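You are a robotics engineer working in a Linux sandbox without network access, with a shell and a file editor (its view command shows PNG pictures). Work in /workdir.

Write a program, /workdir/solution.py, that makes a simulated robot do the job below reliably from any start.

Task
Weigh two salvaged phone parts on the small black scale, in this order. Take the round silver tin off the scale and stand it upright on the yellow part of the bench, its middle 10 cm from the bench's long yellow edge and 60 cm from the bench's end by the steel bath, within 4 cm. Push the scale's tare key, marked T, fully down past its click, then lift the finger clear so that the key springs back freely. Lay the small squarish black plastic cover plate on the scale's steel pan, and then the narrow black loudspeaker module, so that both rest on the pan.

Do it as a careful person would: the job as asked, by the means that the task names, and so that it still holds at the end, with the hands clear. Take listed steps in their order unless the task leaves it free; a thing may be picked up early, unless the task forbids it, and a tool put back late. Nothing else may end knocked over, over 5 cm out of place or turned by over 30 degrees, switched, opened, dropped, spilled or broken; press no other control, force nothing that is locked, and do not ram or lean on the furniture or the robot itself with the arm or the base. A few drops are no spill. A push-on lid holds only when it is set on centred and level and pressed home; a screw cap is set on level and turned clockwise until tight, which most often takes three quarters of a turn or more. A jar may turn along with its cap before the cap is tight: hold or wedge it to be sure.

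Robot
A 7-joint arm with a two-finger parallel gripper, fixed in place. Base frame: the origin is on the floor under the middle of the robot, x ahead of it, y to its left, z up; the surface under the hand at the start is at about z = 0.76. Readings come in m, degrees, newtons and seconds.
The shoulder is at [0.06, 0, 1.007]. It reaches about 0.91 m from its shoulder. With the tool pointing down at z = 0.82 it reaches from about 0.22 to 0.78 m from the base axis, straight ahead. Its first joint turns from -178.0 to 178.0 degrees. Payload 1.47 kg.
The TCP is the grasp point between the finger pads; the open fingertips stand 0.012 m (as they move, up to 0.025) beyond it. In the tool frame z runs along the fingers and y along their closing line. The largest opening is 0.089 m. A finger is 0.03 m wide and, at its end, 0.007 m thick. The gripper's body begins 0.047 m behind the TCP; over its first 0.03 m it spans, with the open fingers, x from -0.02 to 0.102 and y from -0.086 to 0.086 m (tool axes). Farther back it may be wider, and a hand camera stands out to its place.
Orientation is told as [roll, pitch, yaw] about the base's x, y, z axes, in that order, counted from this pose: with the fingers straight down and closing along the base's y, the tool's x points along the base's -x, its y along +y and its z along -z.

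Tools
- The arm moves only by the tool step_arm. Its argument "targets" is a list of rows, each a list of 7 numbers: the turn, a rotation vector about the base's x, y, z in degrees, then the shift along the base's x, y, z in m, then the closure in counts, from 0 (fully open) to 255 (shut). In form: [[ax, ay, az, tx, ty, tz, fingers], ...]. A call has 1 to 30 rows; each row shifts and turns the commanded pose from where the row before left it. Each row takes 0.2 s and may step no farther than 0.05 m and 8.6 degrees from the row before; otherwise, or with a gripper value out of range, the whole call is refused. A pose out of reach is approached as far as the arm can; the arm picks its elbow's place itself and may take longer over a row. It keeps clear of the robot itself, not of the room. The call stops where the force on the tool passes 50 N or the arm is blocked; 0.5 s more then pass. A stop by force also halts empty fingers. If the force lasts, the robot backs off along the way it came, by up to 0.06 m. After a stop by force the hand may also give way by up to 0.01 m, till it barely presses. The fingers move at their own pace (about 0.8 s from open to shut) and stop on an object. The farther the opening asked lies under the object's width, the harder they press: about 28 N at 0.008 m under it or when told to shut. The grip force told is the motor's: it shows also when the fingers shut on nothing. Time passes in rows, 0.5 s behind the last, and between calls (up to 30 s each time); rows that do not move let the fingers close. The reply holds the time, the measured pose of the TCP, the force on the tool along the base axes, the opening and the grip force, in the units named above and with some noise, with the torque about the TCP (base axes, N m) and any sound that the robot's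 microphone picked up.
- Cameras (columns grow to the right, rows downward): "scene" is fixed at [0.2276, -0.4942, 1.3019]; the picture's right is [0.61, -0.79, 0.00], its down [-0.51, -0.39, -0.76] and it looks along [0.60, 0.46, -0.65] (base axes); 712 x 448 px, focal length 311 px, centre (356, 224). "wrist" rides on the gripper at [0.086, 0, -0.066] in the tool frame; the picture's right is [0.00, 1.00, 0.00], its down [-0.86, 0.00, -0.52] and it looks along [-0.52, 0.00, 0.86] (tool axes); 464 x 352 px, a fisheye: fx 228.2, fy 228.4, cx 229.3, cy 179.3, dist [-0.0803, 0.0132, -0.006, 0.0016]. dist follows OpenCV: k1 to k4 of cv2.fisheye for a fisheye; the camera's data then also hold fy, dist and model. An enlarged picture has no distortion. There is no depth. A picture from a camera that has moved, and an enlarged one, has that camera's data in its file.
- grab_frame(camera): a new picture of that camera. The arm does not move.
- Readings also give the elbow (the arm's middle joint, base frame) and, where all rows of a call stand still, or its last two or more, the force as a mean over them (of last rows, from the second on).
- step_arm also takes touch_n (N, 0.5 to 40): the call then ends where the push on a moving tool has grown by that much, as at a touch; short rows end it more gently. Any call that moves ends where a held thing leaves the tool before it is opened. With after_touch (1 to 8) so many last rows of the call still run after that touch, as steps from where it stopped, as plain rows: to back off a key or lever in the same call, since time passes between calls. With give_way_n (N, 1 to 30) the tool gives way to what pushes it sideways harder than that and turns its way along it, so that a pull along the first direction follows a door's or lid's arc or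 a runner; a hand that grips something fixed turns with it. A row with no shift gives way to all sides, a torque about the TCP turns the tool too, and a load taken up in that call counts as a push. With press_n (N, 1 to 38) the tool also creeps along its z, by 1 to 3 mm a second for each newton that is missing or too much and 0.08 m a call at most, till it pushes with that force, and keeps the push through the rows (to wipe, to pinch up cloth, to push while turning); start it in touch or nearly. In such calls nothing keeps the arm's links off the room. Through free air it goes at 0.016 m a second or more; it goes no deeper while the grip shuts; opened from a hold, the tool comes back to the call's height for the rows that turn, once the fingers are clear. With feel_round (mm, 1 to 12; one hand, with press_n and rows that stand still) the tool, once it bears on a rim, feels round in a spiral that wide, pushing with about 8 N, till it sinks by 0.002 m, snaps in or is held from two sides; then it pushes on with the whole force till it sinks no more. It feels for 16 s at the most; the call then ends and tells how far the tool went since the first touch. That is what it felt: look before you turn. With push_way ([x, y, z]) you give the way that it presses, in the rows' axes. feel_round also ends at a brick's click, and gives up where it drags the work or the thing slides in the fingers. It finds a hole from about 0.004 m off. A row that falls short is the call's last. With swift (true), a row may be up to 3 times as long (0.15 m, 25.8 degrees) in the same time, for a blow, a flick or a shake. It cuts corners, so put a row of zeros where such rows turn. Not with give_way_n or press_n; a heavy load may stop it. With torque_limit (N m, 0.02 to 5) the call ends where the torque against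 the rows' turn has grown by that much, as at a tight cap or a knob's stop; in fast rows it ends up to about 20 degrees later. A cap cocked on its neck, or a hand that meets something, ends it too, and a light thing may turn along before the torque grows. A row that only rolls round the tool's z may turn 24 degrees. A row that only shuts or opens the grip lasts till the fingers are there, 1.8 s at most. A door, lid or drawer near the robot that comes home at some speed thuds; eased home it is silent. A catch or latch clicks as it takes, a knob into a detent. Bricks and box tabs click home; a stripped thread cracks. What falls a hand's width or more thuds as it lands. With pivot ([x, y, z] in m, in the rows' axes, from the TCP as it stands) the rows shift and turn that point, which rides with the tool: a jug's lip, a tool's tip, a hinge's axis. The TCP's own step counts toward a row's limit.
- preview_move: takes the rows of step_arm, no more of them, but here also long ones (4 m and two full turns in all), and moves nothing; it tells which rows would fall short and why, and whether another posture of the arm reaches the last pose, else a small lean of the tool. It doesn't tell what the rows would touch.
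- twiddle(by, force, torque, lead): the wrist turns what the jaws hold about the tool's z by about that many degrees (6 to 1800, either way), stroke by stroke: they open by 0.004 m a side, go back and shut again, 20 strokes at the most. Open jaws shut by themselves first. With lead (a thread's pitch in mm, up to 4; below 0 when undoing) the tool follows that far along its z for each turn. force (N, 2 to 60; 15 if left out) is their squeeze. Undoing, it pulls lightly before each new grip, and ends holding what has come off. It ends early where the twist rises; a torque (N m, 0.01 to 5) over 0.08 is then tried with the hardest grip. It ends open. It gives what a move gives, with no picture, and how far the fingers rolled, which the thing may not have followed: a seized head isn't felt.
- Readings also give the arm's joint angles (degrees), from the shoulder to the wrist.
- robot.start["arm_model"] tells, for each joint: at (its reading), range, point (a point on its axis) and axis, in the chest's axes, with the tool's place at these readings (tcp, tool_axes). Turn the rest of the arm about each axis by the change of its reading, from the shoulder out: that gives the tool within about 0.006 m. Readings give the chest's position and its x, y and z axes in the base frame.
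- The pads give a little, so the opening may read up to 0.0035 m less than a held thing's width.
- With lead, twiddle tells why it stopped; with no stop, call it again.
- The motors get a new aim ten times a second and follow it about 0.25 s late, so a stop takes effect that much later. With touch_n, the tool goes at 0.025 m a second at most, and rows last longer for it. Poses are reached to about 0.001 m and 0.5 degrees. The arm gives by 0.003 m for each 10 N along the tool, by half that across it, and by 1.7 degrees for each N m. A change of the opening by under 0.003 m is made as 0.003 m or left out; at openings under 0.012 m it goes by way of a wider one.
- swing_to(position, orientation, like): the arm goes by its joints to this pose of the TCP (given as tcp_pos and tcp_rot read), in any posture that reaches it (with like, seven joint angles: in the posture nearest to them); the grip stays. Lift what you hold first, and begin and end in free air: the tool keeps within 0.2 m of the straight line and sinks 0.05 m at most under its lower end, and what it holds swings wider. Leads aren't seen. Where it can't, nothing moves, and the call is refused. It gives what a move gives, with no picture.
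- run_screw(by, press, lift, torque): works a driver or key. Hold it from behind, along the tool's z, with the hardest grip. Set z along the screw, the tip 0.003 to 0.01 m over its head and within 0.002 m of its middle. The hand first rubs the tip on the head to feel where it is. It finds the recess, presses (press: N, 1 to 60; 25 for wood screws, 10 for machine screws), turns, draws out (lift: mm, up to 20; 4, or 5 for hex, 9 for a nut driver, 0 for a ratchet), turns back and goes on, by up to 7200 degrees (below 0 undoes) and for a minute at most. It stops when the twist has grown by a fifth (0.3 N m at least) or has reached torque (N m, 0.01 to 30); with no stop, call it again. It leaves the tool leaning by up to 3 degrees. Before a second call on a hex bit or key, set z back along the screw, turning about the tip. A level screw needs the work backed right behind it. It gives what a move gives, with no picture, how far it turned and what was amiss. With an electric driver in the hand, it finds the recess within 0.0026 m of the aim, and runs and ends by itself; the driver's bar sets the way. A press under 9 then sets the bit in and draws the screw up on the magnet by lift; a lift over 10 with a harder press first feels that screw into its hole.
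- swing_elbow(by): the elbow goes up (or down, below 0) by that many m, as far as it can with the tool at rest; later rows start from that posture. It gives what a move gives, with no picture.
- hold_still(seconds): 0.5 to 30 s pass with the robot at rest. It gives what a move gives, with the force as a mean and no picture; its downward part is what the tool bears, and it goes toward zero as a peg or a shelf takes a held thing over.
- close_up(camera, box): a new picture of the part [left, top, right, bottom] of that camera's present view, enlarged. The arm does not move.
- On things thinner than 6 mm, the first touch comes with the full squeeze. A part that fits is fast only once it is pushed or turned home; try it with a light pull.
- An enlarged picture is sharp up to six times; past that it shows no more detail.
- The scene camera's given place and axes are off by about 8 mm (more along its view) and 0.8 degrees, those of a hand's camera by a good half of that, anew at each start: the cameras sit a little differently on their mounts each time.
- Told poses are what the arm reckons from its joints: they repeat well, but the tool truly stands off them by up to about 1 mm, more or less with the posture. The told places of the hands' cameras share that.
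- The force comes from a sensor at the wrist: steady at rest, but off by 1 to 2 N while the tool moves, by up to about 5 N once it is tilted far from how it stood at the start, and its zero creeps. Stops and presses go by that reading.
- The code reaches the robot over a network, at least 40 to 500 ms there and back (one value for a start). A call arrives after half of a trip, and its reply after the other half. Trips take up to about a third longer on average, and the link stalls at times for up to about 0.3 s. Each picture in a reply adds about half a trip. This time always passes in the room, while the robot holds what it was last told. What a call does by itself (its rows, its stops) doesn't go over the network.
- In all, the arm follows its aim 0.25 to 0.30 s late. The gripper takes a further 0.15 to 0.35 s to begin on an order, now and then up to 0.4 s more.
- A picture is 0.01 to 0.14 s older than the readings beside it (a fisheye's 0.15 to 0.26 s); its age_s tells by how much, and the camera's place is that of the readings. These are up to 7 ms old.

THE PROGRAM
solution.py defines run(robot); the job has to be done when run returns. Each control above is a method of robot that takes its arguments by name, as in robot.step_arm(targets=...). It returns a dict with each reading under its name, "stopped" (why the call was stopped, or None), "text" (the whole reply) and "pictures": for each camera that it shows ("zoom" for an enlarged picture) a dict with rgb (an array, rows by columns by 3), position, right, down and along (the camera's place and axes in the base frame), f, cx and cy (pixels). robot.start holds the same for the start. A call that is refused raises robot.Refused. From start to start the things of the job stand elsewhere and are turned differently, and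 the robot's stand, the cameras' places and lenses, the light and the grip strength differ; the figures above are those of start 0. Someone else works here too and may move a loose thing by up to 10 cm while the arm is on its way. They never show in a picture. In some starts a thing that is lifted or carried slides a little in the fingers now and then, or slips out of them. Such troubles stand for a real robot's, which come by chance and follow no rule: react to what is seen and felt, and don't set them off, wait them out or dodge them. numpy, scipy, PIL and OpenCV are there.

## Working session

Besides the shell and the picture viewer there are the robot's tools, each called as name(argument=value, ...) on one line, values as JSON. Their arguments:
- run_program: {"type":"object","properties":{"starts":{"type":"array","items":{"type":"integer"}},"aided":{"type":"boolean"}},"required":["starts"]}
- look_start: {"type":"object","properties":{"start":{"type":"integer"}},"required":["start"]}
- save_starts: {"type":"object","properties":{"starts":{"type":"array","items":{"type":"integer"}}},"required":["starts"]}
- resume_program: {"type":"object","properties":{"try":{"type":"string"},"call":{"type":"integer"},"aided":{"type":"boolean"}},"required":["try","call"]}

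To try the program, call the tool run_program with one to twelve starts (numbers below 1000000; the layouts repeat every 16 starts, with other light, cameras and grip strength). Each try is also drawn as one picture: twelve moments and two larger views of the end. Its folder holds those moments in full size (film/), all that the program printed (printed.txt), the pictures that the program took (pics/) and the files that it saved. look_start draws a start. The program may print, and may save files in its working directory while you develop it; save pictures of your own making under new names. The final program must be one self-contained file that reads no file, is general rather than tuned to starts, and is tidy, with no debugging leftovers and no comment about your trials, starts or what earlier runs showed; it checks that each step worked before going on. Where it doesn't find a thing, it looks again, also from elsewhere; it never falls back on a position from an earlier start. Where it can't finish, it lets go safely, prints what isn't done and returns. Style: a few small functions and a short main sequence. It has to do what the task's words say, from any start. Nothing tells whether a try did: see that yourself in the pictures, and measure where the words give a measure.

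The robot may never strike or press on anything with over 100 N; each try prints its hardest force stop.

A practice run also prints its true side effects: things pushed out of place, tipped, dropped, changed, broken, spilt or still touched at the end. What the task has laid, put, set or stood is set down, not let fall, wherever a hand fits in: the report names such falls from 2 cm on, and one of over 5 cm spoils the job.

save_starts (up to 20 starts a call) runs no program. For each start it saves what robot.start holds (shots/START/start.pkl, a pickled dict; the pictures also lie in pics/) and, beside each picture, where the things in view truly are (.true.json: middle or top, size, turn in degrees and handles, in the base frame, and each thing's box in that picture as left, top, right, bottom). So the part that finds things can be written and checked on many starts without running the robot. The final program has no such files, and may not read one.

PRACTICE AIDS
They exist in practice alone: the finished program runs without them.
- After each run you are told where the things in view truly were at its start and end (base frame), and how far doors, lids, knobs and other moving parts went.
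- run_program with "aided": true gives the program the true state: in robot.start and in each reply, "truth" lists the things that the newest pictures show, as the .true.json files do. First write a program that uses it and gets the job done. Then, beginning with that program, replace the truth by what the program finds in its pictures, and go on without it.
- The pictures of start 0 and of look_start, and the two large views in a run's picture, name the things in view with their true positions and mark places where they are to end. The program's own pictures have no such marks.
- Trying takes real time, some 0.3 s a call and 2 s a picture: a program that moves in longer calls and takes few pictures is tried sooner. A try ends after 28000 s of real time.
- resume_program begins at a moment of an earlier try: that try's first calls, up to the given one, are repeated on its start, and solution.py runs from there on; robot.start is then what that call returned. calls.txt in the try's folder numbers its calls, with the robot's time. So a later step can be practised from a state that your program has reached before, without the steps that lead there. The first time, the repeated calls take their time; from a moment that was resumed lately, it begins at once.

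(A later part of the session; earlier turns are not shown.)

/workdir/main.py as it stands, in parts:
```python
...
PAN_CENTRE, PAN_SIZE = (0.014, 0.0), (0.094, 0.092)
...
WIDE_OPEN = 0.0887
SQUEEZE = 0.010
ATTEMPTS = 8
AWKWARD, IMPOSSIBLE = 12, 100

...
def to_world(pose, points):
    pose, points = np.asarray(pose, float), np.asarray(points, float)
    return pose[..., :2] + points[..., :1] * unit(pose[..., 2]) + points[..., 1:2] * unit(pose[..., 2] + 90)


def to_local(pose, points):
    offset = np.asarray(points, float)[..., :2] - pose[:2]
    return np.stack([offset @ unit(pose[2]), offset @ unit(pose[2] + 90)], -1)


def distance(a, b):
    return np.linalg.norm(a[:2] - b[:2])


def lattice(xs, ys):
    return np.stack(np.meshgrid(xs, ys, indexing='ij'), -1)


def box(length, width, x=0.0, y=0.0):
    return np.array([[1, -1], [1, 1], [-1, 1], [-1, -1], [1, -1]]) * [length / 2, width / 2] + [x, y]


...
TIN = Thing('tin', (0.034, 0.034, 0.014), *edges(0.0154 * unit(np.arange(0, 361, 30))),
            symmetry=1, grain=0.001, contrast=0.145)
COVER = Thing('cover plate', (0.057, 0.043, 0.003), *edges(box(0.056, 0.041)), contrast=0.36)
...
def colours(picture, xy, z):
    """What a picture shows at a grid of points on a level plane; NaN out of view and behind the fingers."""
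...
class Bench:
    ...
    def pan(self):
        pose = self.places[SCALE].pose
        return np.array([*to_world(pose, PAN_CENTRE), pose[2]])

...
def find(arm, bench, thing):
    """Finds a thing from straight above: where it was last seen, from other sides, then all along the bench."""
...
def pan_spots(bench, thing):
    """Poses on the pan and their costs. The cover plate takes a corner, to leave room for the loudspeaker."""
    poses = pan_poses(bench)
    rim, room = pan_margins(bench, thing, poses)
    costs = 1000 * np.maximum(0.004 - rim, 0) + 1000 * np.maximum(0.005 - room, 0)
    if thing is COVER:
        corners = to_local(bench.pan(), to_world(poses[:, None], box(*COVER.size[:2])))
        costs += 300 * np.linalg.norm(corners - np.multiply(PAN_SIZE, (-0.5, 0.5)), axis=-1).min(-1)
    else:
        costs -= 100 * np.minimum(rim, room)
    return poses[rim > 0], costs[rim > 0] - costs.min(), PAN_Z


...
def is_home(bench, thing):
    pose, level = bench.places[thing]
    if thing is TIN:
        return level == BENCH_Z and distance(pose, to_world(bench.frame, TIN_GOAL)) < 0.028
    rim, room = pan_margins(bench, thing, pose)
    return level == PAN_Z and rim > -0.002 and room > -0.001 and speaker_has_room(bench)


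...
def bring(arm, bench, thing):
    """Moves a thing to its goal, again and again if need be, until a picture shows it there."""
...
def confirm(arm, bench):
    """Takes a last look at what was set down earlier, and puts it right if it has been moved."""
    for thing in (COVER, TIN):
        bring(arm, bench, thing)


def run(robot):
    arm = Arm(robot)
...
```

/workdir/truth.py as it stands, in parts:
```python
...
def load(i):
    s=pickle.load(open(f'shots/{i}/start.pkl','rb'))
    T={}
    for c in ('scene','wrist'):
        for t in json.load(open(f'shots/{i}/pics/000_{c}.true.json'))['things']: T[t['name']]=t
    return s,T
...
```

run_program(starts=[2040,2057,2074,2091,2108,2125,2142,2159], aided=false)

```text
start 2040: the program ran to its end; ended at 198 s after 120 calls; force stops 0; side effects: none; picture: runs/017_start2040/film.png
truly, at the start (base frame, m): solder paste tin middle [0.038, 0.717, 0.789], turned 135.0 degrees; tare key middle [0.016, 0.65, 0.781], slid to -0.0 (shut 0.0, open 0.002); main board cover middle [0.461, 0.39, 0.761], turned -3.0 degrees; scale pan top [0.038, 0.717, 0.782], turned 135.0 degrees; loudspeaker module middle [0.266, 0.596, 0.762], turned -54.0 degrees; red phone middle [0.205, 0.672, 0.764], turned 139.0 degrees; parts scale middle [0.028, 0.707, 0.771], turned -45.0 degrees
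truly, at the end (base frame, m): solder paste tin middle [0.184, 0.551, 0.767], turned -135.0 degrees; yellow bench top top [0.608, 0.184, 0.76], turned 135.0 degrees; tare key middle [0.016, 0.65, 0.781], slid to -0.0 (shut 0.0, open 0.002); main board cover middle [0.014, 0.721, 0.783], turned 35.0 degrees; scale pan top [0.038, 0.717, 0.782], turned 135.0 degrees; loudspeaker module middle [0.053, 0.69, 0.784], turned -39.0 degrees; red phone middle [0.205, 0.672, 0.764], turned 139.0 degrees; parts scale middle [0.028, 0.707, 0.771], turned -45.0 degrees; bath start key middle [-0.132, 0.798, 0.792], slid to -0.0 (shut 0.0, open 0.002); heat pad cord middle [0.389, 0.887, 0.771]
truly, parts that move: tare key slides from 0 (shut) to 2 (open) mm: -0 at the start, -0 to 1.5 on the way, -0 at the end; bath start key slides from 0 (shut) to 2 (open) mm: -0 at the start, -0 to -0 on the way, -0 at the end
Done.

start 2057: the program ran to its end; ended at 219 s after 108 calls; force stops 0; side effects: none; picture: runs/017_start2057/film.png
truly, at the start (base frame, m): solder paste tin middle [0.484, 0.48, 0.789], turned 90.0 degrees; yellow bench top top [0.51, -0.3, 0.76], turned 90.0 degrees; tare key middle [0.421, 0.448, 0.781], slid to -0.0 (shut 0.0, open 0.002); main board cover middle [0.581, 0.057, 0.761], turned -65.0 degrees; scale pan top [0.484, 0.48, 0.782], turned 90.0 degrees; loudspeaker module middle [0.601, 0.511, 0.762], turned 132.0 degrees; parts scale middle [0.47, 0.48, 0.771], turned -90.0 degrees; red phone middle [0.57, 0.33, 0.764], turned 94.0 degrees; bath start key middle [0.421, 0.658, 0.792], slid to -0.0 (shut 0.0, open 0.002)
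truly, at the end (base frame, m): solder paste tin middle [0.472, 0.255, 0.767], turned 90.0 degrees; yellow bench top top [0.51, -0.3, 0.76], turned 90.0 degrees; tare key middle [0.421, 0.448, 0.781], slid to -0.0 (shut 0.0, open 0.002); main board cover middle [0.47, 0.5, 0.783], turned -11.0 degrees; scale pan top [0.484, 0.48, 0.782], turned 90.0 degrees; loudspeaker module middle [0.475, 0.451, 0.784], turned 94.0 degrees; red phone middle [0.57, 0.33, 0.764], turned 94.0 degrees; parts scale middle [0.47, 0.48, 0.771], turned -90.0 degrees; heat pad cord middle [0.852, 0.353, 0.771]; bath start key middle [0.421, 0.658, 0.792], slid to -0.0 (shut 0.0, open 0.002)
truly, parts that move: tare key slides from 0 (shut) to 2 (open) mm: -0 at the start, -0 to 1.5 on the way, -0 at the end; bath start key slides from 0 (shut) to 2 (open) mm: -0 at the start, -0 to -0 on the way, -0 at the end
Done.

start 2074: the program ran to its end; ended at 231 s after 122 calls; force stops 0; side effects: none; picture: runs/017_start2074/film.png
truly, at the start (base frame, m): solder paste tin middle [0.109, 0.717, 0.789], turned 135.0 degrees; yellow bench top top [0.679, 0.184, 0.76], turned 135.0 degrees; tare key middle [0.087, 0.65, 0.781], slid to -0.0 (shut 0.0, open 0.002); main board cover middle [0.444, 0.317, 0.761], turned 94.0 degrees; scale pan top [0.109, 0.717, 0.782], turned 135.0 degrees; loudspeaker module middle [0.309, 0.412, 0.762], turned 107.0 degrees; display panel middle [0.726, 0.47, 0.761], turned 136.0 degrees
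truly, at the end (base frame, m): solder paste tin middle [0.258, 0.546, 0.767], turned -128.0 degrees; yellow bench top top [0.679, 0.184, 0.76], turned 135.0 degrees; tare key middle [0.087, 0.65, 0.781], slid to -0.0 (shut 0.0, open 0.002); main board cover middle [0.087, 0.723, 0.783], turned -147.0 degrees; scale pan top [0.109, 0.717, 0.782], turned 135.0 degrees; loudspeaker module middle [0.124, 0.69, 0.784], turned 140.0 degrees; red phone middle [0.276, 0.672, 0.764], turned 139.0 degrees; parts scale middle [0.099, 0.707, 0.771], turned -45.0 degrees; bath start key middle [-0.061, 0.798, 0.792], slid to -0.0 (shut 0.0, open 0.002)
truly, parts that move: tare key slides from 0 (shut) to 2 (open) mm: -0 at the start, -0 to 1.5 on the way, -0 at the end; bath start key slides from 0 (shut) to 2 (open) mm: -0 at the start, -0 to -0 on the way, -0 at the end
Done.

start 2091: the program ran to its end; ended at 216 s after 126 calls; force stops 0; side effects: none; picture: runs/017_start2091/film.png
truly, at the start (base frame, m): solder paste tin middle [0.484, 0.48, 0.789], turned 90.0 degrees; yellow bench top top [0.51, -0.3, 0.76], turned 90.0 degrees; tare key middle [0.421, 0.448, 0.781], slid to -0.0 (shut 0.0, open 0.002); main board cover middle [0.638, 0.007, 0.761], turned 128.0 degrees; scale pan top [0.484, 0.48, 0.782], turned 90.0 degrees; loudspeaker module middle [0.599, 0.195, 0.762], turned -13.0 degrees; parts scale middle [0.47, 0.48, 0.771], turned -90.0 degrees; red phone middle [0.57, 0.33, 0.764], turned 94.0 degrees; bath start key middle [0.421, 0.658, 0.792], slid to -0.0 (shut 0.0, open 0.002)
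truly, at the end (base frame, m): solder paste tin middle [0.472, 0.256, 0.767], turned 90.0 degrees; yellow bench top top [0.51, -0.3, 0.76], turned 90.0 degrees; tare key middle [0.421, 0.448, 0.781], slid to -0.0 (shut 0.0, open 0.002); main board cover middle [0.471, 0.501, 0.783], turned 169.0 degrees; scale pan top [0.484, 0.48, 0.782], turned 90.0 degrees; loudspeaker module middle [0.48, 0.453, 0.784], turned 95.0 degrees; red phone middle [0.57, 0.33, 0.764], turned 94.0 degrees; parts scale middle [0.47, 0.48, 0.771], turned -90.0 degrees; bath start key middle [0.421, 0.658, 0.792], slid to -0.0 (shut 0.0, open 0.002)
truly, parts that move: tare key slides from 0 (shut) to 2 (open) mm: -0 at the start, -0 to 1.5 on the way, -0 at the end; bath start key slides from 0 (shut) to 2 (open) mm: -0 at the start, -0 to -0 on the way, -0 at the end
Done.

start 2108: the program ran to its end; ended at 195 s after 108 calls; force stops 0; side effects: none; picture: runs/017_start2108/film.png
truly, at the start (base frame, m): solder paste tin middle [0.038, 0.717, 0.789], turned 135.0 degrees; yellow bench top top [0.608, 0.184, 0.76], turned 135.0 degrees; tare key middle [0.016, 0.65, 0.781], slid to -0.0 (shut 0.0, open 0.002); main board cover middle [0.42, 0.304, 0.761], turned 64.0 degrees; scale pan top [0.038, 0.717, 0.782], turned 135.0 degrees; loudspeaker module middle [0.242, 0.564, 0.762], turned 27.0 degrees; parts scale middle [0.028, 0.707, 0.771], turned -45.0 degrees; bath start key middle [-0.132, 0.798, 0.792], slid to -0.0 (shut 0.0, open 0.002)
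truly, at the end (base frame, m): solder paste tin middle [0.187, 0.549, 0.767], turned 135.0 degrees; yellow bench top top [0.608, 0.184, 0.76], turned 135.0 degrees; tare key middle [0.016, 0.65, 0.781], slid to -0.0 (shut 0.0, open 0.002); main board cover middle [0.015, 0.722, 0.783], turned -146.0 degrees; scale pan top [0.038, 0.717, 0.782], turned 135.0 degrees; loudspeaker module middle [0.053, 0.688, 0.784], turned 140.0 degrees; red phone middle [0.205, 0.672, 0.764], turned 139.0 degrees; parts scale middle [0.028, 0.707, 0.771], turned -45.0 degrees; bath start key middle [-0.132, 0.798, 0.792], slid to -0.0 (shut 0.0, open 0.002)
truly, parts that move: tare key slides from 0 (shut) to 2 (open) mm: -0 at the start, -0 to 1.5 on the way, -0 at the end; bath start key slides from 0 (shut) to 2 (open) mm: -0 at the start, -0 to -0 on the way, -0 at the end
Done.

start 2125: the program ran to its end; ended at 223 s after 106 calls; force stops 0; side effects: none; picture: runs/017_start2125/film.png
truly, at the start (base frame, m): solder paste tin middle [0.484, 0.48, 0.789], turned 90.0 degrees; yellow bench top top [0.51, -0.3, 0.76], turned 90.0 degrees; main board cover middle [0.512, 0.061, 0.761], turned 54.0 degrees; scale pan top [0.484, 0.48, 0.782], turned 90.0 degrees; loudspeaker module middle [0.465, 0.184, 0.762], turned -7.0 degrees; parts scale middle [0.47, 0.48, 0.771], turned -90.0 degrees
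truly, at the end (base frame, m): solder paste tin middle [0.47, 0.255, 0.767], turned 90.0 degrees; yellow bench top top [0.51, -0.3, 0.76], turned 90.0 degrees; tare key middle [0.421, 0.448, 0.781], slid to -0.0 (shut 0.0, open 0.002); main board cover middle [0.471, 0.501, 0.783], turned 169.0 degrees; scale pan top [0.484, 0.48, 0.782], turned 90.0 degrees; loudspeaker module middle [0.478, 0.453, 0.784], turned 95.0 degrees; red phone middle [0.57, 0.33, 0.764], turned 94.0 degrees; parts scale middle [0.47, 0.48, 0.771], turned -90.0 degrees; heat pad cord middle [0.852, 0.353, 0.771]; bath start key middle [0.421, 0.658, 0.792], slid to -0.0 (shut 0.0, open 0.002)
truly, parts that move: tare key slides from 0 (shut) to 2 (open) mm: -0 at the start, -0 to 1.5 on the way, -0 at the end; bath start key slides from 0 (shut) to 2 (open) mm: -0 at the start, -0 to -0 on the way, -0 at the end
Done.

start 2142: the program ran to its end; ended at 213 s after 120 calls; force stops 0; side effects: none; picture: runs/017_start2142/film.png
truly, at the start (base frame, m): solder paste tin middle [0.038, 0.717, 0.789], turned 135.0 degrees; yellow bench top top [0.608, 0.184, 0.76], turned 135.0 degrees; tare key middle [0.016, 0.65, 0.781], slid to -0.0 (shut 0.0, open 0.002); main board cover middle [0.324, 0.474, 0.761], turned -4.0 degrees; scale pan top [0.038, 0.717, 0.782], turned 135.0 degrees; loudspeaker module middle [0.098, 0.533, 0.762], turned -162.0 degrees; parts scale middle [0.028, 0.707, 0.771], turned -45.0 degrees; bath start key middle [-0.132, 0.798, 0.792], slid to -0.0 (shut 0.0, open 0.002); ultrasonic bath middle [-0.127, 0.877, 0.818], turned -45.0 degrees
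truly, at the end (base frame, m): solder paste tin middle [0.187, 0.549, 0.767], turned -141.0 degrees; yellow bench top top [0.608, 0.184, 0.76], turned 135.0 degrees; tare key middle [0.016, 0.65, 0.781], slid to -0.0 (shut 0.0, open 0.002); main board cover middle [0.013, 0.721, 0.783], turned 34.0 degrees; scale pan top [0.038, 0.717, 0.782], turned 135.0 degrees; loudspeaker module middle [0.052, 0.688, 0.784], turned -41.0 degrees; red phone middle [0.205, 0.672, 0.764], turned 139.0 degrees; parts scale middle [0.028, 0.707, 0.771], turned -45.0 degrees; heat pad plug middle [0.327, 0.836, 0.845], turned 135.0 degrees; battery charger plug middle [0.228, 0.935, 0.845], turned 135.0 degrees; heat pad cord middle [0.389, 0.887, 0.771]; bath start key middle [-0.132, 0.798, 0.792], slid to -0.0 (shut 0.0, open 0.002)
truly, parts that move: tare key slides from 0 (shut) to 2 (open) mm: -0 at the start, -0 to 1.5 on the way, -0 at the end; bath start key slides from 0 (shut) to 2 (open) mm: -0 at the start, -0 to -0 on the way, -0 at the end
Done.

start 2159: the program ran to its end; ended at 205 s after 123 calls; force stops 0; side effects: none; picture: runs/017_start2159/film.png
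truly, at the start (base frame, m): solder paste tin middle [0.484, 0.48, 0.789], turned 90.0 degrees; yellow bench top top [0.51, -0.3, 0.76], turned 90.0 degrees; main board cover middle [0.536, 0.108, 0.761], turned 114.0 degrees; scale pan top [0.484, 0.48, 0.782], turned 90.0 degrees; loudspeaker module middle [0.424, 0.376, 0.762], turned -107.0 degrees; parts scale middle [0.47, 0.48, 0.771], turned -90.0 degrees
truly, at the end (base frame, m): solder paste tin middle [0.468, 0.26, 0.767], turned -180.0 degrees; yellow bench top top [0.51, -0.3, 0.76], turned 90.0 degrees; tare key middle [0.421, 0.448, 0.781], slid to -0.0 (shut 0.0, open 0.002); main board cover middle [0.476, 0.501, 0.783], turned 170.0 degrees; scale pan top [0.484, 0.48, 0.782], turned 90.0 degrees; loudspeaker module middle [0.474, 0.451, 0.784], turned -85.0 degrees; red phone middle [0.57, 0.33, 0.764], turned 94.0 degrees; parts scale middle [0.47, 0.48, 0.771], turned -90.0 degrees; heat pad plug middle [0.772, 0.36, 0.845], turned 90.0 degrees; bath start key middle [0.421, 0.658, 0.792], slid to -0.0 (shut 0.0, open 0.002); heat pad cord middle [0.852, 0.353, 0.771]
truly, parts that move: tare key slides from 0 (shut) to 2 (open) mm: -0 at the start, -0 to 1.5 on the way, -0 at the end; bath start key slides from 0 (shut) to 2 (open) mm: -0 at the start, -0 to -0 on the way, -0 at the end
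Done.
```

run_program(starts=[3008,3025,3042,3059,3076,3093,3110,3127], aided=false)

```text
start 3008: the program ran to its end; ended at 266 s after 156 calls; force stops 0; side effects: none; picture: runs/018_start3008/film.png
truly, at the start (base frame, m): solder paste tin middle [0.484, 0.48, 0.789], turned 90.0 degrees; yellow bench top top [0.51, -0.3, 0.76], turned 90.0 degrees; tare key middle [0.421, 0.448, 0.781], slid to -0.0 (shut 0.0, open 0.002); main board cover middle [0.485, 0.111, 0.761], turned -134.0 degrees; scale pan top [0.484, 0.48, 0.782], turned 90.0 degrees; loudspeaker module middle [0.437, 0.383, 0.762], turned 89.0 degrees; parts scale middle [0.47, 0.48, 0.771], turned -90.0 degrees; red phone middle [0.57, 0.33, 0.764], turned 94.0 degrees
truly, at the end (base frame, m): solder paste tin middle [0.471, 0.256, 0.767], turned 89.0 degrees; yellow bench top top [0.51, -0.3, 0.76], turned 90.0 degrees; tare key middle [0.421, 0.449, 0.781], slid to -0.0 (shut 0.0, open 0.002); main board cover middle [0.465, 0.504, 0.783], turned -11.0 degrees; scale pan top [0.484, 0.481, 0.782], turned 90.0 degrees; loudspeaker module middle [0.478, 0.457, 0.784], turned 95.0 degrees; red phone middle [0.57, 0.33, 0.764], turned 94.0 degrees; parts scale middle [0.47, 0.481, 0.771], turned -90.0 degrees; bath start key middle [0.421, 0.658, 0.792], slid to -0.0 (shut 0.0, open 0.002)
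truly, parts that move: tare key slides from 0 (shut) to 2 (open) mm: -0 at the start, -0 to 1.5 on the way, -0 at the end; bath start key slides from 0 (shut) to 2 (open) mm: -0 at the start, -0 to -0 on the way, -0 at the end
Done.

start 3025: the program ran to its end; ended at 218 s after 113 calls; force stops 0; side effects: none; picture: runs/018_start3025/film.png
truly, at the start (base frame, m): solder paste tin middle [0.074, 0.682, 0.789], turned 135.0 degrees; yellow bench top top [0.643, 0.148, 0.76], turned 135.0 degrees; tare key middle [0.052, 0.614, 0.781], slid to -0.0 (shut 0.0, open 0.002); main board cover middle [0.481, 0.323, 0.761], turned -81.0 degrees; scale pan top [0.074, 0.682, 0.782], turned 135.0 degrees; loudspeaker module middle [0.346, 0.534, 0.762], turned -81.0 degrees; red phone middle [0.24, 0.636, 0.764], turned 139.0 degrees
truly, at the end (base frame, m): solder paste tin middle [0.221, 0.514, 0.767], turned 135.0 degrees; yellow bench top top [0.643, 0.148, 0.76], turned 135.0 degrees; tare key middle [0.052, 0.615, 0.781], slid to -0.0 (shut 0.0, open 0.002); main board cover middle [0.048, 0.687, 0.783], turned 33.0 degrees; scale pan top [0.074, 0.682, 0.782], turned 135.0 degrees; loudspeaker module middle [0.086, 0.655, 0.784], turned -41.0 degrees; red phone middle [0.24, 0.636, 0.764], turned 139.0 degrees; parts scale middle [0.064, 0.672, 0.771], turned -45.0 degrees; bath start key middle [-0.097, 0.763, 0.792], slid to -0.0 (shut 0.0, open 0.002)
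truly, parts that move: tare key slides from 0 (shut) to 2 (open) mm: -0 at the start, -0 to 1.5 on the way, -0 at the end; bath start key slides from 0 (shut) to 2 (open) mm: -0 at the start, -0 to -0 on the way, -0 at the end; pull ring turns from -18 (shut) to 194 (open) degrees: -0.3 at the start, -0.3 to -0.3 on the way, -0.3 at the end
Done.

start 3042: the program ran to its end; ended at 223 s after 111 calls; force stops 0; side effects: none; picture: runs/018_start3042/film.png
truly, at the start (base frame, m): solder paste tin middle [0.074, 0.682, 0.789], turned 135.0 degrees; yellow bench top top [0.643, 0.148, 0.76], turned 135.0 degrees; tare key middle [0.052, 0.614, 0.781], slid to -0.0 (shut 0.0, open 0.002); main board cover middle [0.413, 0.438, 0.761], turned 144.0 degrees; scale pan top [0.074, 0.682, 0.782], turned 135.0 degrees; loudspeaker module middle [0.243, 0.439, 0.762], turned -146.0 degrees; parts scale middle [0.064, 0.672, 0.771], turned -45.0 degrees; bath start key middle [-0.097, 0.763, 0.792], slid to -0.0 (shut 0.0, open 0.002); ultrasonic bath middle [-0.092, 0.841, 0.818], turned -45.0 degrees
truly, at the end (base frame, m): solder paste tin middle [0.224, 0.51, 0.767], turned 134.0 degrees; yellow bench top top [0.643, 0.148, 0.76], turned 135.0 degrees; tare key middle [0.052, 0.615, 0.781], slid to -0.0 (shut 0.0, open 0.002); main board cover middle [0.052, 0.685, 0.783], turned -146.0 degrees; scale pan top [0.074, 0.682, 0.782], turned 135.0 degrees; loudspeaker module middle [0.089, 0.651, 0.784], turned -40.0 degrees; red phone middle [0.24, 0.636, 0.764], turned 139.0 degrees; parts scale middle [0.064, 0.672, 0.771], turned -45.0 degrees; battery charger plug middle [0.263, 0.899, 0.845], turned 135.0 degrees; bath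 start key middle [-0.097, 0.763, 0.792], slid to -0.0 (shut 0.0, open 0.002)
truly, parts that move: tare key slides from 0 (shut) to 2 (open) mm: -0 at the start, -0 to 1.5 on the way, -0 at the end; bath start key slides from 0 (shut) to 2 (open) mm: -0 at the start, -0 to -0 on the way, -0 at the end
Done.

start 3059: the program ran to its end; ended at 215 s after 124 calls; force stops 0; side effects: none; picture: runs/018_start3059/film.png
truly, at the start (base frame, m): solder paste tin middle [0.074, 0.682, 0.789], turned 135.0 degrees; yellow bench top top [0.643, 0.148, 0.76], turned 135.0 degrees; tare key middle [0.052, 0.614, 0.781], slid to -0.0 (shut 0.0, open 0.002); main board cover middle [0.379, 0.492, 0.761], turned -19.0 degrees; scale pan top [0.074, 0.682, 0.782], turned 135.0 degrees; loudspeaker module middle [0.371, 0.633, 0.762], turned 26.0 degrees; display panel middle [0.691, 0.435, 0.761], turned 136.0 degrees
truly, at the end (base frame, m): solder paste tin middle [0.221, 0.513, 0.767], turned 135.0 degrees; yellow bench top top [0.643, 0.148, 0.76], turned 135.0 degrees; tare key middle [0.052, 0.615, 0.781], slid to -0.0 (shut 0.0, open 0.002); main board cover middle [0.049, 0.685, 0.783], turned 32.0 degrees; scale pan top [0.074, 0.682, 0.782], turned 135.0 degrees; loudspeaker module middle [0.093, 0.668, 0.784], turned -38.0 degrees; red phone middle [0.24, 0.636, 0.764], turned 139.0 degrees; parts scale middle [0.064, 0.672, 0.771], turned -45.0 degrees; heat pad plug middle [0.362, 0.8, 0.845], turned 135.0 degrees; heat pad cord middle [0.424, 0.852, 0.771]; bath start key middle [-0.097, 0.763, 0.792], slid to -0.0 (shut 0.0, open 0.002)
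truly, parts that move: tare key slides from 0 (shut) to 2 (open) mm: -0 at the start, -0 to 1.5 on the way, -0 at the end; bath start key slides from 0 (shut) to 2 (open) mm: -0 at the start, -0 to -0 on the way, -0 at the end
Done.

start 3076: the program ran to its end; ended at 211 s after 108 calls; force stops 0; side effects: none; picture: runs/018_start3076/film.png
truly, at the start (base frame, m): solder paste tin middle [0.484, 0.48, 0.789], turned 90.0 degrees; yellow bench top top [0.51, -0.3, 0.76], turned 90.0 degrees; tare key middle [0.421, 0.448, 0.781], slid to -0.0 (shut 0.0, open 0.002); main board cover middle [0.41, 0.094, 0.761], turned -54.0 degrees; scale pan top [0.484, 0.48, 0.782], turned 90.0 degrees; loudspeaker module middle [0.515, 0.19, 0.762], turned 137.0 degrees
truly, at the end (base frame, m): solder paste tin middle [0.471, 0.252, 0.767], turned 90.0 degrees; yellow bench top top [0.51, -0.3, 0.76], turned 90.0 degrees; tare key middle [0.421, 0.448, 0.781], slid to -0.0 (shut 0.0, open 0.002); main board cover middle [0.468, 0.499, 0.783], turned -12.0 degrees; scale pan top [0.484, 0.48, 0.782], turned 90.0 degrees; loudspeaker module middle [0.471, 0.449, 0.784], turned -86.0 degrees; red phone middle [0.57, 0.33, 0.764], turned 94.0 degrees; parts scale middle [0.47, 0.48, 0.771], turned -90.0 degrees; heat pad cord middle [0.852, 0.353, 0.771]; bath start key middle [0.421, 0.658, 0.792], slid to -0.0 (shut 0.0, open 0.002)
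truly, parts that move: tare key slides from 0 (shut) to 2 (open) mm: -0 at the start, -0 to 1.5 on the way, -0 at the end; bath start key slides from 0 (shut) to 2 (open) mm: -0 at the start, -0 to -0 on the way, -0 at the end
Done.

start 3093: the program ran to its end; ended at 221 s after 111 calls; force stops 0; side effects: none; picture: runs/018_start3093/film.png
truly, at the start (base frame, m): solder paste tin middle [0.109, 0.717, 0.789], turned 135.0 degrees; yellow bench top top [0.679, 0.184, 0.76], turned 135.0 degrees; tare key middle [0.087, 0.65, 0.781], slid to -0.0 (shut 0.0, open 0.002); main board cover middle [0.395, 0.374, 0.761], turned 162.0 degrees; scale pan top [0.109, 0.717, 0.782], turned 135.0 degrees; loudspeaker module middle [0.292, 0.583, 0.762], turned 25.0 degrees; red phone middle [0.276, 0.672, 0.764], turned 139.0 degrees
truly, at the end (base frame, m): solder paste tin middle [0.25, 0.546, 0.767], turned 135.0 degrees; yellow bench top top [0.679, 0.184, 0.76], turned 135.0 degrees; tare key middle [0.087, 0.65, 0.781], slid to -0.0 (shut 0.0, open 0.002); main board cover middle [0.091, 0.729, 0.783], turned -147.0 degrees; scale pan top [0.109, 0.717, 0.782], turned 135.0 degrees; loudspeaker module middle [0.123, 0.694, 0.784], turned 139.0 degrees; red phone middle [0.276, 0.672, 0.764], turned 139.0 degrees; parts scale middle [0.099, 0.707, 0.771], turned -45.0 degrees; bath start key middle [-0.061, 0.798, 0.792], slid to -0.0 (shut 0.0, open 0.002); heat pad cord middle [0.459, 0.887, 0.771]
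truly, parts that move: tare key slides from 0 (shut) to 2 (open) mm: -0 at the start, -0 to 1.5 on the way, -0 at the end; bath start key slides from 0 (shut) to 2 (open) mm: -0 at the start, -0 to -0 on the way, -0 at the end
Done.

start 3110: the program ran to its end; ended at 234 s after 137 calls; force stops 0; side effects: none; picture: runs/018_start3110/film.png
truly, at the start (base frame, m): solder paste tin middle [0.484, 0.48, 0.789], turned 90.0 degrees; yellow bench top top [0.51, -0.3, 0.76], turned 90.0 degrees; tare key middle [0.421, 0.448, 0.781], slid to -0.0 (shut 0.0, open 0.002); main board cover middle [0.629, 0.052, 0.761], turned 175.0 degrees; scale pan top [0.484, 0.48, 0.782], turned 90.0 degrees; loudspeaker module middle [0.608, 0.42, 0.762], turned 97.0 degrees; parts scale middle [0.47, 0.48, 0.771], turned -90.0 degrees; red phone middle [0.57, 0.33, 0.764], turned 94.0 degrees; bath start key middle [0.421, 0.658, 0.792], slid to -0.0 (shut 0.0, open 0.002)
truly, at the end (base frame, m): solder paste tin middle [0.472, 0.255, 0.767], turned 89.0 degrees; yellow bench top top [0.51, -0.3, 0.76], turned 90.0 degrees; tare key middle [0.42, 0.448, 0.781], slid to -0.0 (shut 0.0, open 0.002); main board cover middle [0.468, 0.499, 0.783], turned -12.0 degrees; scale pan top [0.483, 0.48, 0.782], turned 90.0 degrees; loudspeaker module middle [0.486, 0.45, 0.784], turned 94.0 degrees; red phone middle [0.57, 0.33, 0.764], turned 94.0 degrees; parts scale middle [0.469, 0.48, 0.771], turned -90.0 degrees; heat pad cord middle [0.852, 0.353, 0.771]; bath start key middle [0.421, 0.658, 0.792], slid to -0.0 (shut 0.0, open 0.002)
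truly, parts that move: tare key slides from 0 (shut) to 2 (open) mm: -0 at the start, -0 to 1.5 on the way, -0 at the end; bath start key slides from 0 (shut) to 2 (open) mm: -0 at the start, -0 to -0 on the way, -0 at the end
Done.

start 3127: the program ran to its end; ended at 194 s after 108 calls; force stops 0; side effects: none; picture: runs/018_start3127/film.png
truly, at the start (base frame, m): solder paste tin middle [0.074, 0.682, 0.789], turned 135.0 degrees; yellow bench top top [0.643, 0.148, 0.76], turned 135.0 degrees; main board cover middle [0.475, 0.44, 0.761], turned 93.0 degrees; scale pan top [0.074, 0.682, 0.782], turned 135.0 degrees; loudspeaker module middle [0.324, 0.527, 0.762], turned 38.0 degrees; display panel middle [0.691, 0.435, 0.761], turned 136.0 degrees
truly, at the end (base frame, m): solder paste tin middle [0.221, 0.514, 0.767], turned 135.0 degrees; yellow bench top top [0.643, 0.148, 0.76], turned 135.0 degrees; tare key middle [0.052, 0.615, 0.781], slid to -0.0 (shut 0.0, open 0.002); main board cover middle [0.054, 0.691, 0.783], turned -147.0 degrees; scale pan top [0.074, 0.682, 0.782], turned 135.0 degrees; loudspeaker module middle [0.091, 0.659, 0.784], turned 140.0 degrees; red phone middle [0.24, 0.636, 0.764], turned 139.0 degrees; parts scale middle [0.064, 0.672, 0.771], turned -45.0 degrees; heat pad cord middle [0.424, 0.852, 0.771]; bath start key middle [-0.097, 0.763, 0.792], slid to -0.0 (shut 0.0, open 0.002)
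truly, parts that move: tare key slides from 0 (shut) to 2 (open) mm: -0 at the start, -0 to 1.5 on the way, -0 at the end; bath start key slides from 0 (shut) to 2 (open) mm: -0 at the start, -0 to -0 on the way, -0 at the end; pull ring turns from -18 (shut) to 194 (open) degrees: -0.3 at the start, -0.3 to -0.3 on the way, -0.3 at the end
Done.
```

```bash
cd /workdir && sed -n 28,75p runs/017_start2040/calls.txt | cut -c1-200
```

```text
28 37.1 s step_arm
29 42.1 s step_arm
30 42.2 s grab_frame
31 43.6 s step_arm
32 45.0 s step_arm
33 46.1 s step_arm
34 46.2 s grab_frame
35 47.6 s step_arm
36 47.7 s grab_frame
37 51.3 s step_arm
38 56.3 s step_arm
39 56.4 s grab_frame
40 57.6 s step_arm
41 59.2 s step_arm
42 61.4 s step_arm
43 63.7 s step_arm
44 64.5 s step_arm
45 65.7 s step_arm
46 66.6 s step_arm
47 72.4 s step_arm
48 73.7 s step_arm
49 75.5 s step_arm
50 76.3 s step_arm
51 77.5 s step_arm
52 78.9 s step_arm
53 80.7 s step_arm
54 82.2 s step_arm
55 82.3 s grab_frame
56 84.6 s step_arm
57 84.7 s grab_frame
58 86.8 s step_arm
59 92.0 s step_arm
60 95.3 s step_arm
61 96.4 s hold_still
62 98.6 s step_arm
63 99.7 s hold_still
64 100.7 s step_arm
65 101.7 s hold_still
66 102.7 s step_arm
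67 103.8 s hold_still
68 104.8 s step_arm
69 105.8 s hold_still
70 107.2 s step_arm
71 108.8 s step_arm
72 113.2 s step_arm
73 113.3 s grab_frame
74 115.3 s step_arm
75 121.3 s step_arm
```

```bash
cd /workdir && ls runs/018_start3008/pics | head -8 && cat runs/018_start3008/pics/$(ls runs/018_start3008/pics | grep json | sed -n 4p) && cat > tl.py <<'E'
import sys, glob, json, re, numpy as np
for d in sorted(glob.glob('runs/01[6-9]_*')+glob.glob('runs/02*')):
    if len(sys.argv)>1 and not any(a in d for a in sys.argv[1:]): continue
    calls=[l.split() for l in open(d+'/calls.txt') if l[0].isdigit()]
    grabs=[(int(c[0]),float(c[1])) for c in calls if c[3]=='grab_frame']
    js=[f for f in sorted(glob.glob(d+'/pics/*wrist.json'))]
    js=js[-len(grabs):]
    out=[]
    for k,((n,t),f) in enumerate(zip(grabs,js)):
        j=json.load(open(f)); R=np.array([j['right'],j['down'],j['along']])
        # tool axes from camera axes
        C=np.array([[0,1,0],[-0.86,0,-0.52],[-0.52,0,0.86]]); T=np.linalg.solve(C,R)
        tcp=np.array(j['position'])-np.array([0.086,0,-0.066])@T
        if tcp[2]<0.87:
            nxt=grabs[k+1][0]-n if k+1<len(grabs) else 0
            out.append(f"#{f.split('/')[-1][:3]} t{t:.0f} ({tcp[0]:.3f},{tcp[1]:.3f},{tcp[2]:.2f}) +{nxt}")
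    print(d[9:],len(calls),'|',' ; '.join(out))
E
python tl.py
```

```text
000_scene.json
000_scene.png
000_wrist.json
000_wrist.png
002_wrist.json
002_wrist.png
004_wrist.json
004_wrist.png
{"position": [0.4241, 0.5, 1.0159], "right": [0.0059, 1.0, 0.0013], "down": [0.8554, -0.0057, 0.5178], "along": [0.5178, -0.0019, -0.8555], "f": 228.2, "cx": 229.3, "cy": 179.3, "fy": 228.4, "dist": [-0.0803, 0.0132, -0.006, 0.0016], "model": "fisheye", "age_s": 0.193}start1000 108 | #038 t49 (0.037,0.718,0.85) +16 ; #081 t115 (0.461,0.390,0.83) +18 ; #109 t163 (0.263,0.595,0.83) +17
start1001 109 | #039 t46 (0.482,0.481,0.84) +16 ; #083 t110 (0.580,0.057,0.82) +17 ; #110 t154 (0.601,0.512,0.83) +16
start1002 129 | #037 t45 (0.109,0.718,0.85) +16 ; #087 t115 (0.443,0.318,0.83) +12 ; #107 t144 (0.441,0.324,0.82) +17 ; #134 t190 (0.310,0.412,0.83) +17
start1003 120 | #039 t51 (0.482,0.479,0.85) +4 ; #050 t66 (0.441,0.494,0.85) +16 ; #096 t136 (0.635,0.008,0.82) +18 ; #124 t189 (0.597,0.196,0.83) +17
start1004 119 | #039 t54 (0.040,0.717,0.85) +16 ; #087 t135 (0.421,0.305,0.82) +4 ; #099 t158 (0.488,0.233,0.82) +18 ; #127 t218 (0.241,0.562,0.82) +16
start1005 109 | #038 t43 (0.481,0.481,0.85) +16 ; #082 t108 (0.512,0.064,0.82) +17 ; #109 t152 (0.462,0.187,0.83) +17
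start1006 111 | #038 t45 (0.037,0.720,0.85) +16 ; #085 t110 (0.325,0.475,0.82) +17 ; #112 t154 (0.097,0.535,0.82) +16
start1007 109 | #039 t46 (0.483,0.483,0.85) +16 ; #084 t110 (0.534,0.112,0.82) +17 ; #111 t151 (0.423,0.378,0.82) +16
start2040 120 | #036 t42 (0.039,0.717,0.85) +4 ; #047 t56 (0.001,0.692,0.85) +16 ; #094 t121 (0.462,0.390,0.82) +18 ; #122 t166 (0.265,0.595,0.83) +17
start2057 108 | #040 t55 (0.482,0.481,0.85) +16 ; #086 t131 (0.578,0.058,0.82) +17 ; #113 t182 (0.600,0.510,0.83) +16
start2074 122 | #039 t53 (0.110,0.717,0.85) +4 ; #051 t69 (0.076,0.677,0.85) +16 ; #098 t142 (0.444,0.317,0.82) +18 ; #127 t194 (0.308,0.410,0.83) +17
start2091 126 | #038 t44 (0.482,0.480,0.85) +16 ; #082 t107 (0.634,0.008,0.82) +12 ; #102 t138 (0.452,0.159,0.82) +17 ; #129 t182 (0.595,0.197,0.83) +17
start2108 108 | #040 t47 (0.039,0.716,0.85) +16 ; #083 t113 (0.420,0.301,0.82) +18 ; #111 t163 (0.242,0.564,0.83) +16
start2125 106 | #039 t55 (0.485,0.480,0.84) +16 ; #083 t130 (0.512,0.061,0.82) +17 ; #110 t183 (0.465,0.183,0.82) +17
start2142 120 | #040 t50 (0.037,0.717,0.85) +4 ; #052 t66 (-0.010,0.688,0.84) +16 ; #100 t134 (0.323,0.474,0.82) +17 ; #127 t180 (0.098,0.533,0.83) +16
start2159 123 | #038 t45 (0.483,0.481,0.84) +12 ; #057 t72 (0.488,0.409,0.82) +16 ; #100 t134 (0.535,0.111,0.82) +17 ; #127 t177 (0.423,0.377,0.82) +16
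start3008 156 | #037 t44 (0.487,0.481,0.85) +16 ; #082 t110 (0.486,0.112,0.82) +17 ; #109 t153 (0.437,0.384,0.83) +16 ; #133 t187 (0.466,0.507,0.84) +11 ; #151 t216 (0.465,0.507,0.84) +11 ; #168 t242 (0.472,0.509,0.84) +16
start3025 113 | #039 t52 (0.073,0.682,0.84) +16 ; #087 t127 (0.480,0.324,0.82) +18 ; #116 t178 (0.344,0.535,0.83) +17
start3042 111 | #041 t56 (0.075,0.681,0.85) +16 ; #089 t133 (0.412,0.439,0.82) +17 ; #117 t186 (0.244,0.439,0.83) +16
start3059 124 | #037 t44 (0.074,0.682,0.84) +16 ; #084 t109 (0.378,0.492,0.82) +17 ; #126 t177 (0.348,0.602,0.82) +17
start3076 108 | #038 t55 (0.481,0.479,0.85) +16 ; #084 t125 (0.409,0.091,0.82) +17 ; #111 t174 (0.513,0.188,0.82) +17
start3093 111 | #041 t57 (0.109,0.719,0.85) +16 ; #089 t132 (0.392,0.376,0.82) +17 ; #117 t184 (0.290,0.584,0.83) +16
start3110 137 | #037 t44 (0.481,0.478,0.85) +4 ; #048 t56 (0.455,0.492,0.85) +16 ; #095 t127 (0.626,0.052,0.82) +17 ; #123 t171 (0.603,0.420,0.82) +16 ; #147 t207 (0.461,0.499,0.84) +16
start3127 108 | #037 t45 (0.074,0.683,0.85) +16 ; #082 t112 (0.476,0.444,0.82) +17 ; #109 t160 (0.324,0.530,0.83) +17
```

```bash
cd /workdir && ls runs/018_start3008/pics | grep wrist.png | tr '\n' ' '; echo; ls runs/018_start3110/pics | grep wrist.png | tr '\n' ' '; echo; sed -n 100,160p runs/018_start3008/calls.txt | tr '\n' ';'; echo; sed -n 105,140p runs/018_start3110/calls.txt | tr '\n' ';'
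```

```text
000_wrist.png 002_wrist.png 004_wrist.png 007_wrist.png 009_wrist.png 012_wrist.png 014_wrist.png 017_wrist.png 019_wrist.png 023_wrist.png 025_wrist.png 028_wrist.png 031_wrist.png 033_wrist.png 037_wrist.png 057_wrist.png 060_wrist.png 078_wrist.png 082_wrist.png 102_wrist.png 105_wrist.png 109_wrist.png 127_wrist.png 129_wrist.png 133_wrist.png 146_wrist.png 148_wrist.png 151_wrist.png 164_wrist.png 168_wrist.png 185_wrist.png 187_wrist.png 
000_wrist.png 002_wrist.png 004_wrist.png 007_wrist.png 009_wrist.png 012_wrist.png 014_wrist.png 017_wrist.png 019_wrist.png 023_wrist.png 025_wrist.png 028_wrist.png 030_wrist.png 033_wrist.png 037_wrist.png 041_wrist.png 044_wrist.png 048_wrist.png 068_wrist.png 071_wrist.png 091_wrist.png 095_wrist.png 117_wrist.png 119_wrist.png 123_wrist.png 141_wrist.png 143_wrist.png 147_wrist.png 165_wrist.png 167_wrist.png 
100 172.8 s step_arm;101 174.4 s step_arm;102 176.0 s step_arm;103 176.1 s grab_frame;104 177.6 s step_arm;105 177.7 s grab_frame;106 182.1 s step_arm;107 187.3 s step_arm;108 187.4 s grab_frame;109 188.7 s step_arm;110 190.3 s step_arm;111 192.6 s step_arm;112 194.9 s step_arm;113 195.7 s step_arm;114 197.2 s step_arm;115 199.0 s step_arm;116 200.5 s step_arm;117 202.1 s step_arm;118 205.5 s step_arm;119 205.6 s grab_frame;120 208.8 s step_arm;121 208.9 s grab_frame;122 210.8 s step_arm;123 216.1 s step_arm;124 216.2 s grab_frame;125 217.5 s step_arm;126 218.9 s step_arm;127 221.2 s step_arm;128 223.5 s step_arm;129 224.3 s step_arm;130 226.7 s step_arm;131 227.8 s step_arm;132 229.2 s step_arm;133 230.8 s step_arm;134 234.3 s step_arm;135 234.4 s grab_frame;136 237.0 s step_arm;137 242.2 s step_arm;138 242.4 s grab_frame;139 243.7 s step_arm;140 245.3 s step_arm;141 247.5 s step_arm;142 249.7 s step_arm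;143 250.5 s step_arm;144 251.7 s step_arm;145 252.6 s step_arm;146 253.7 s step_arm;147 254.7 s step_arm;148 256.8 s step_arm;149 257.6 s step_arm;150 258.8 s step_arm;151 260.4 s step_arm;152 262.1 s step_arm;153 263.1 s step_arm;154 263.2 s grab_frame;155 266.1 s step_arm;156 266.2 s grab_frame;
105 182.2 s step_arm;106 186.1 s step_arm;107 187.1 s step_arm;108 189.2 s step_arm;109 190.1 s step_arm;110 191.3 s step_arm;111 192.7 s step_arm;112 194.4 s step_arm;113 196.0 s step_arm;114 196.1 s grab_frame;115 197.6 s step_arm;116 197.7 s grab_frame;117 201.7 s step_arm;118 207.0 s step_arm;119 207.1 s grab_frame;120 208.3 s step_arm;121 209.8 s step_arm;122 212.0 s step_arm;123 214.3 s step_arm;124 215.1 s step_arm;125 216.4 s step_arm;126 217.2 s step_arm;127 218.3 s step_arm;128 219.3 s step_arm;129 221.6 s step_arm;130 222.5 s step_arm;131 223.7 s step_arm;132 225.2 s step_arm;133 226.9 s step_arm;134 230.3 s step_arm;135 230.4 s grab_frame;136 233.3 s step_arm;137 233.4 s grab_frame;
```

```bash
cd /workdir && cat > mont.py <<'E'
import sys, json, numpy as np, cv2
from PIL import Image
import main as M
def load(d,k):
    j=json.load(open(f'{d}/pics/{k:03d}_wrist.json')); j={a:(np.array(b) if isinstance(b,list) else b) for a,b in j.items()}
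    j['rgb']=np.array(Image.open(f'{d}/pics/{k:03d}_wrist.png').convert('RGB')); return j
def top(d,k,c,z=0.785,r=0.075):
    p=load(d,k); s=np.arange(r,-r,-0.0005)
    im=np.nan_to_num(M.colours(p,np.array(c)+M.lattice(s,s),z))
    im=(255*(im/255)**0.6).astype('u1').copy(); cv2.putText(im,f'{d[-4:]} #{k}',(4,16),0,0.55,(255,0,0),2); return im
if __name__=='__main__':
    a=[top('runs/018_start3008',k,(0.48,0.48)) for k in (102,127,129,133,146,148,151,164,168,185)]
    b=[top('runs/018_start3110',k,(0.48,0.48)) for k in (117,141,143,147,165)]
    Image.fromarray(np.vstack([np.hstack(a[:5]),np.hstack(a[5:]),np.hstack(b)])).save('m.png')
E
python mont.py
```

```text
(no output)
```

View /workdir/m.png

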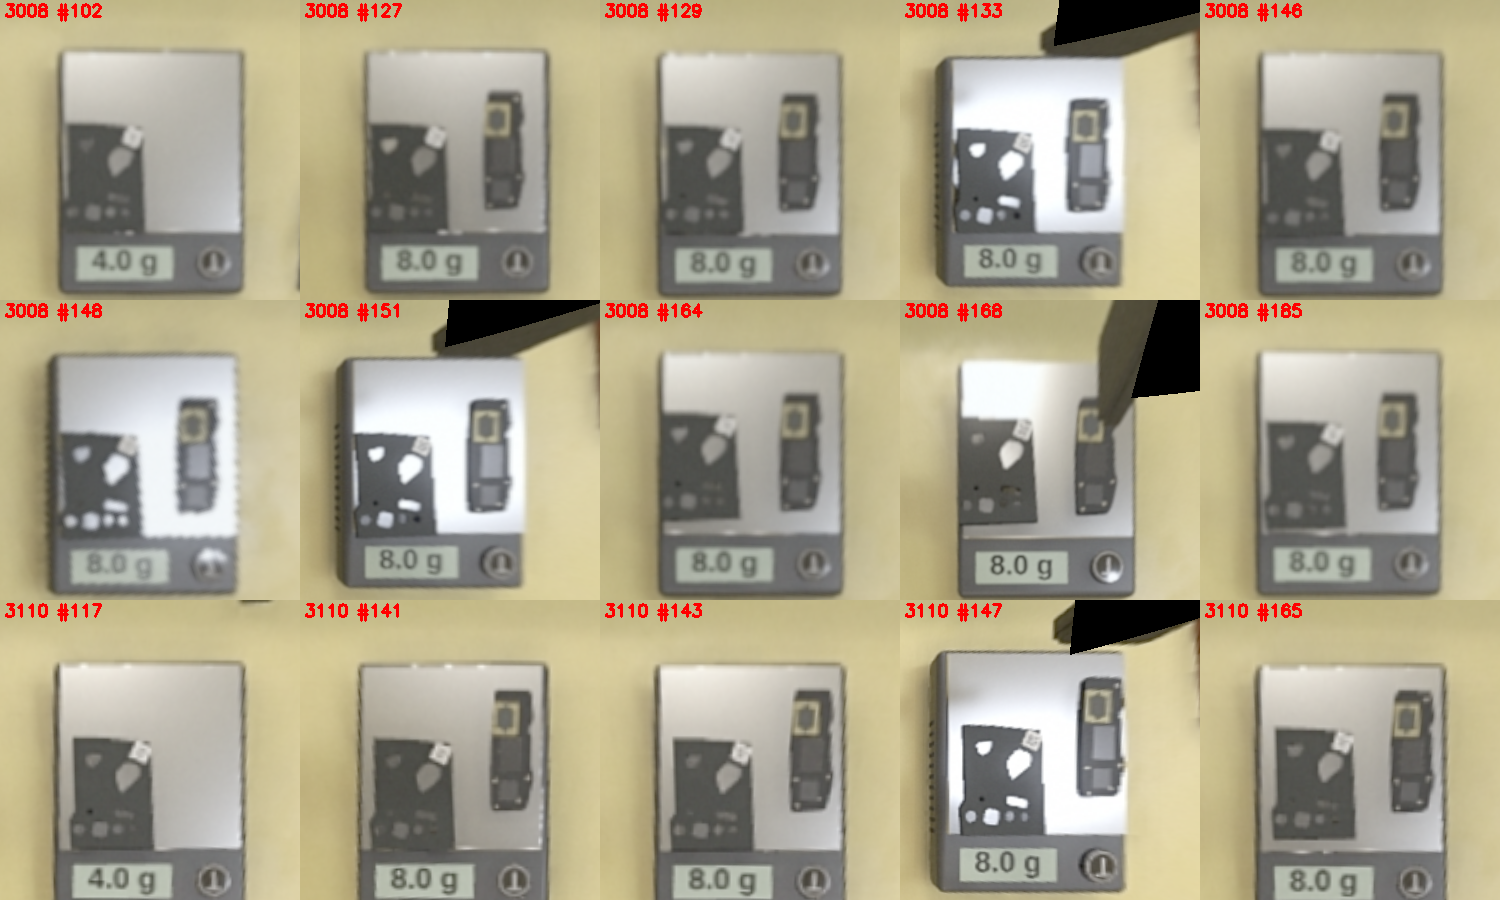

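```bash
cd /workdir && wc -l t10.py t11.py t12.py && cat t12.py | head -70
```

```text
  49 t10.py
  24 t11.py
  22 t12.py
  95 total
# offline: does dragging lead to a good grip?
from t10 import *
def sim(seed):
    rng=np.random.default_rng(seed); s=rng.choice(list(L)); b=bench_of(L[s]); th=M.SPEAKER if seed%4 else M.COVER
    while True:
        loc=rng.uniform([0.025,-0.98],[0.31,-0.26]); pose=np.array([*M.to_world(b.frame,loc),rng.uniform(0,180)])
        if b.gaps(M.to_world(pose,np.vstack([th.points,[[0,0]]])),M.BENCH_Z)[0].min()>0.003 and np.hypot(*pose[:2])<0.81: break
    if th is M.SPEAKER: b.note(M.COVER,[*M.to_world(b.pan(),(-0.014,0.02)),b.frame[2]],M.PAN_Z)
    hist=[]
    for k in range(5):
        b.note(th,pose); c=M.plan(b,th,[])[0]
        hist.append(f'{M.to_local(b.frame,pose)} c{c:.0f}')
        if c<=M.AWKWARD: return k,s,th.name[:3],round((pose[2]-b.frame[2])%180),hist,c
        try: a,e=M.plan_drag(b,th)
        except M.Trouble: return 9,s,th.name[:3],round((pose[2]-b.frame[2])%180),hist,c
        pose=pose+[*(e-a)[:2],0]
    return 8,s,th.name[:3],round((pose[2]-b.frame[2])%180),hist,c
if __name__=='__main__':
    with Pool(2) as p: R=p.map(sim,range(500))
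    print(np.bincount([r[0] for r in R]), np.histogram([r[5] for r in R],[0,2,4,6,8,10,12,1000])[0])
    for r in R:
        if r[0]>1: print(*r[:4],' '.join(r[4]))
```

```bash
cd /workdir && cat t10.py | head -30 && python - <<'E'
import re
s=open('main.py').read()
old="""    costs = 1000 * np.maximum(0.004 - rim, 0) + 1000 * np.maximum(0.005 - room, 0)
    if thing is COVER:
        corners = to_local(bench.pan(), to_world(poses[:, None], box(*COVER.size[:2])))
        costs += 300 * np.linalg.norm(corners - np.multiply(PAN_SIZE, (-0.5, 0.5)), axis=-1).min(-1)
"""
new="""    costs = 1000 * np.maximum(0.004 - rim, 0) + 1000 * np.maximum(0.005 - room, 0)
    if thing is COVER:
        corners = to_local(bench.pan(), to_world(poses[:, None], box(*np.add(COVER.size[:2], SLIDE_ROOM))))
        costs += 300 * np.linalg.norm(corners - np.multiply(PAN_SIZE, (-0.5, 0.5)), axis=-1).min(-1)
"""
assert old in s
s=s.replace(old,new)
s=s.replace("SQUEEZE = 0.010\n","SQUEEZE = 0.010\nSLIDE_ROOM = (0.020, 0.010)\n")
s=s.replace("rim > -0.002 and room","rim > -0.004 and room")
old="""    for thing in (COVER, TIN):
        bring(arm, bench, thing)
"""
new="""    for thing in (COVER, TIN):
        left_at = bench.places[thing].pose
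        if distance(find(arm, bench, thing).pose, left_at) > 0.005:
            bring(arm, bench, thing)
"""
assert old in s
s=s.replace(old,new)
open('main.py','w').write(s)
E
```

```text
import json,glob,numpy as np,main as M,sys
from multiprocessing import Pool
np.set_printoptions(precision=3,suppress=True,linewidth=200)
import pickle
def layouts():
    L={}
    for f in sorted(glob.glob('runs/01*/log.pkl')):
        s=int(f.split('/')[1].split('start')[1])%16
        if s in L: continue
        k={}
        for e in pickle.load(open(f,'rb')):
            for t in e['truth'] or []: k.setdefault(t['name'],t)
        if all(n in k for n in('parts scale','main board cover','loudspeaker module','red phone')): L[s]=k
    return L
def bench_of(k):
    t=k['parts scale']; sp=np.array([*t['centre'][:2],t['yaw']+90])
    b=M.Bench(np.array([*M.to_world(sp,(-0.1,0.375)),sp[2]])); b.calibrated=True
    b.note(M.SCALE,sp); t=k['red phone']; b.note(M.PHONE,[*t['centre'][:2],t['yaw']+90])
    for fx,l in M.FIXTURES.items(): b.note(fx,[*M.to_world(b.frame,l),sp[2]])
    b.note(M.TIN,[*M.to_world(b.frame,M.TIN_GOAL),0])
    return b
L=layouts()
def one(seed):
    rng=np.random.default_rng(seed); s=rng.choice(list(L)); b=bench_of(L[s])
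    th=M.SPEAKER if seed%3 else M.COVER
    n='loudspeaker module' if th is M.SPEAKER else 'main board cover'
    while True:
        k2=L[rng.choice(list(L))]; b2=bench_of(k2)
        loc=M.to_local(b2.frame,k2[n]['centre'])+rng.normal(0,0.015,2)
        moved=rng.random()<0.3
```

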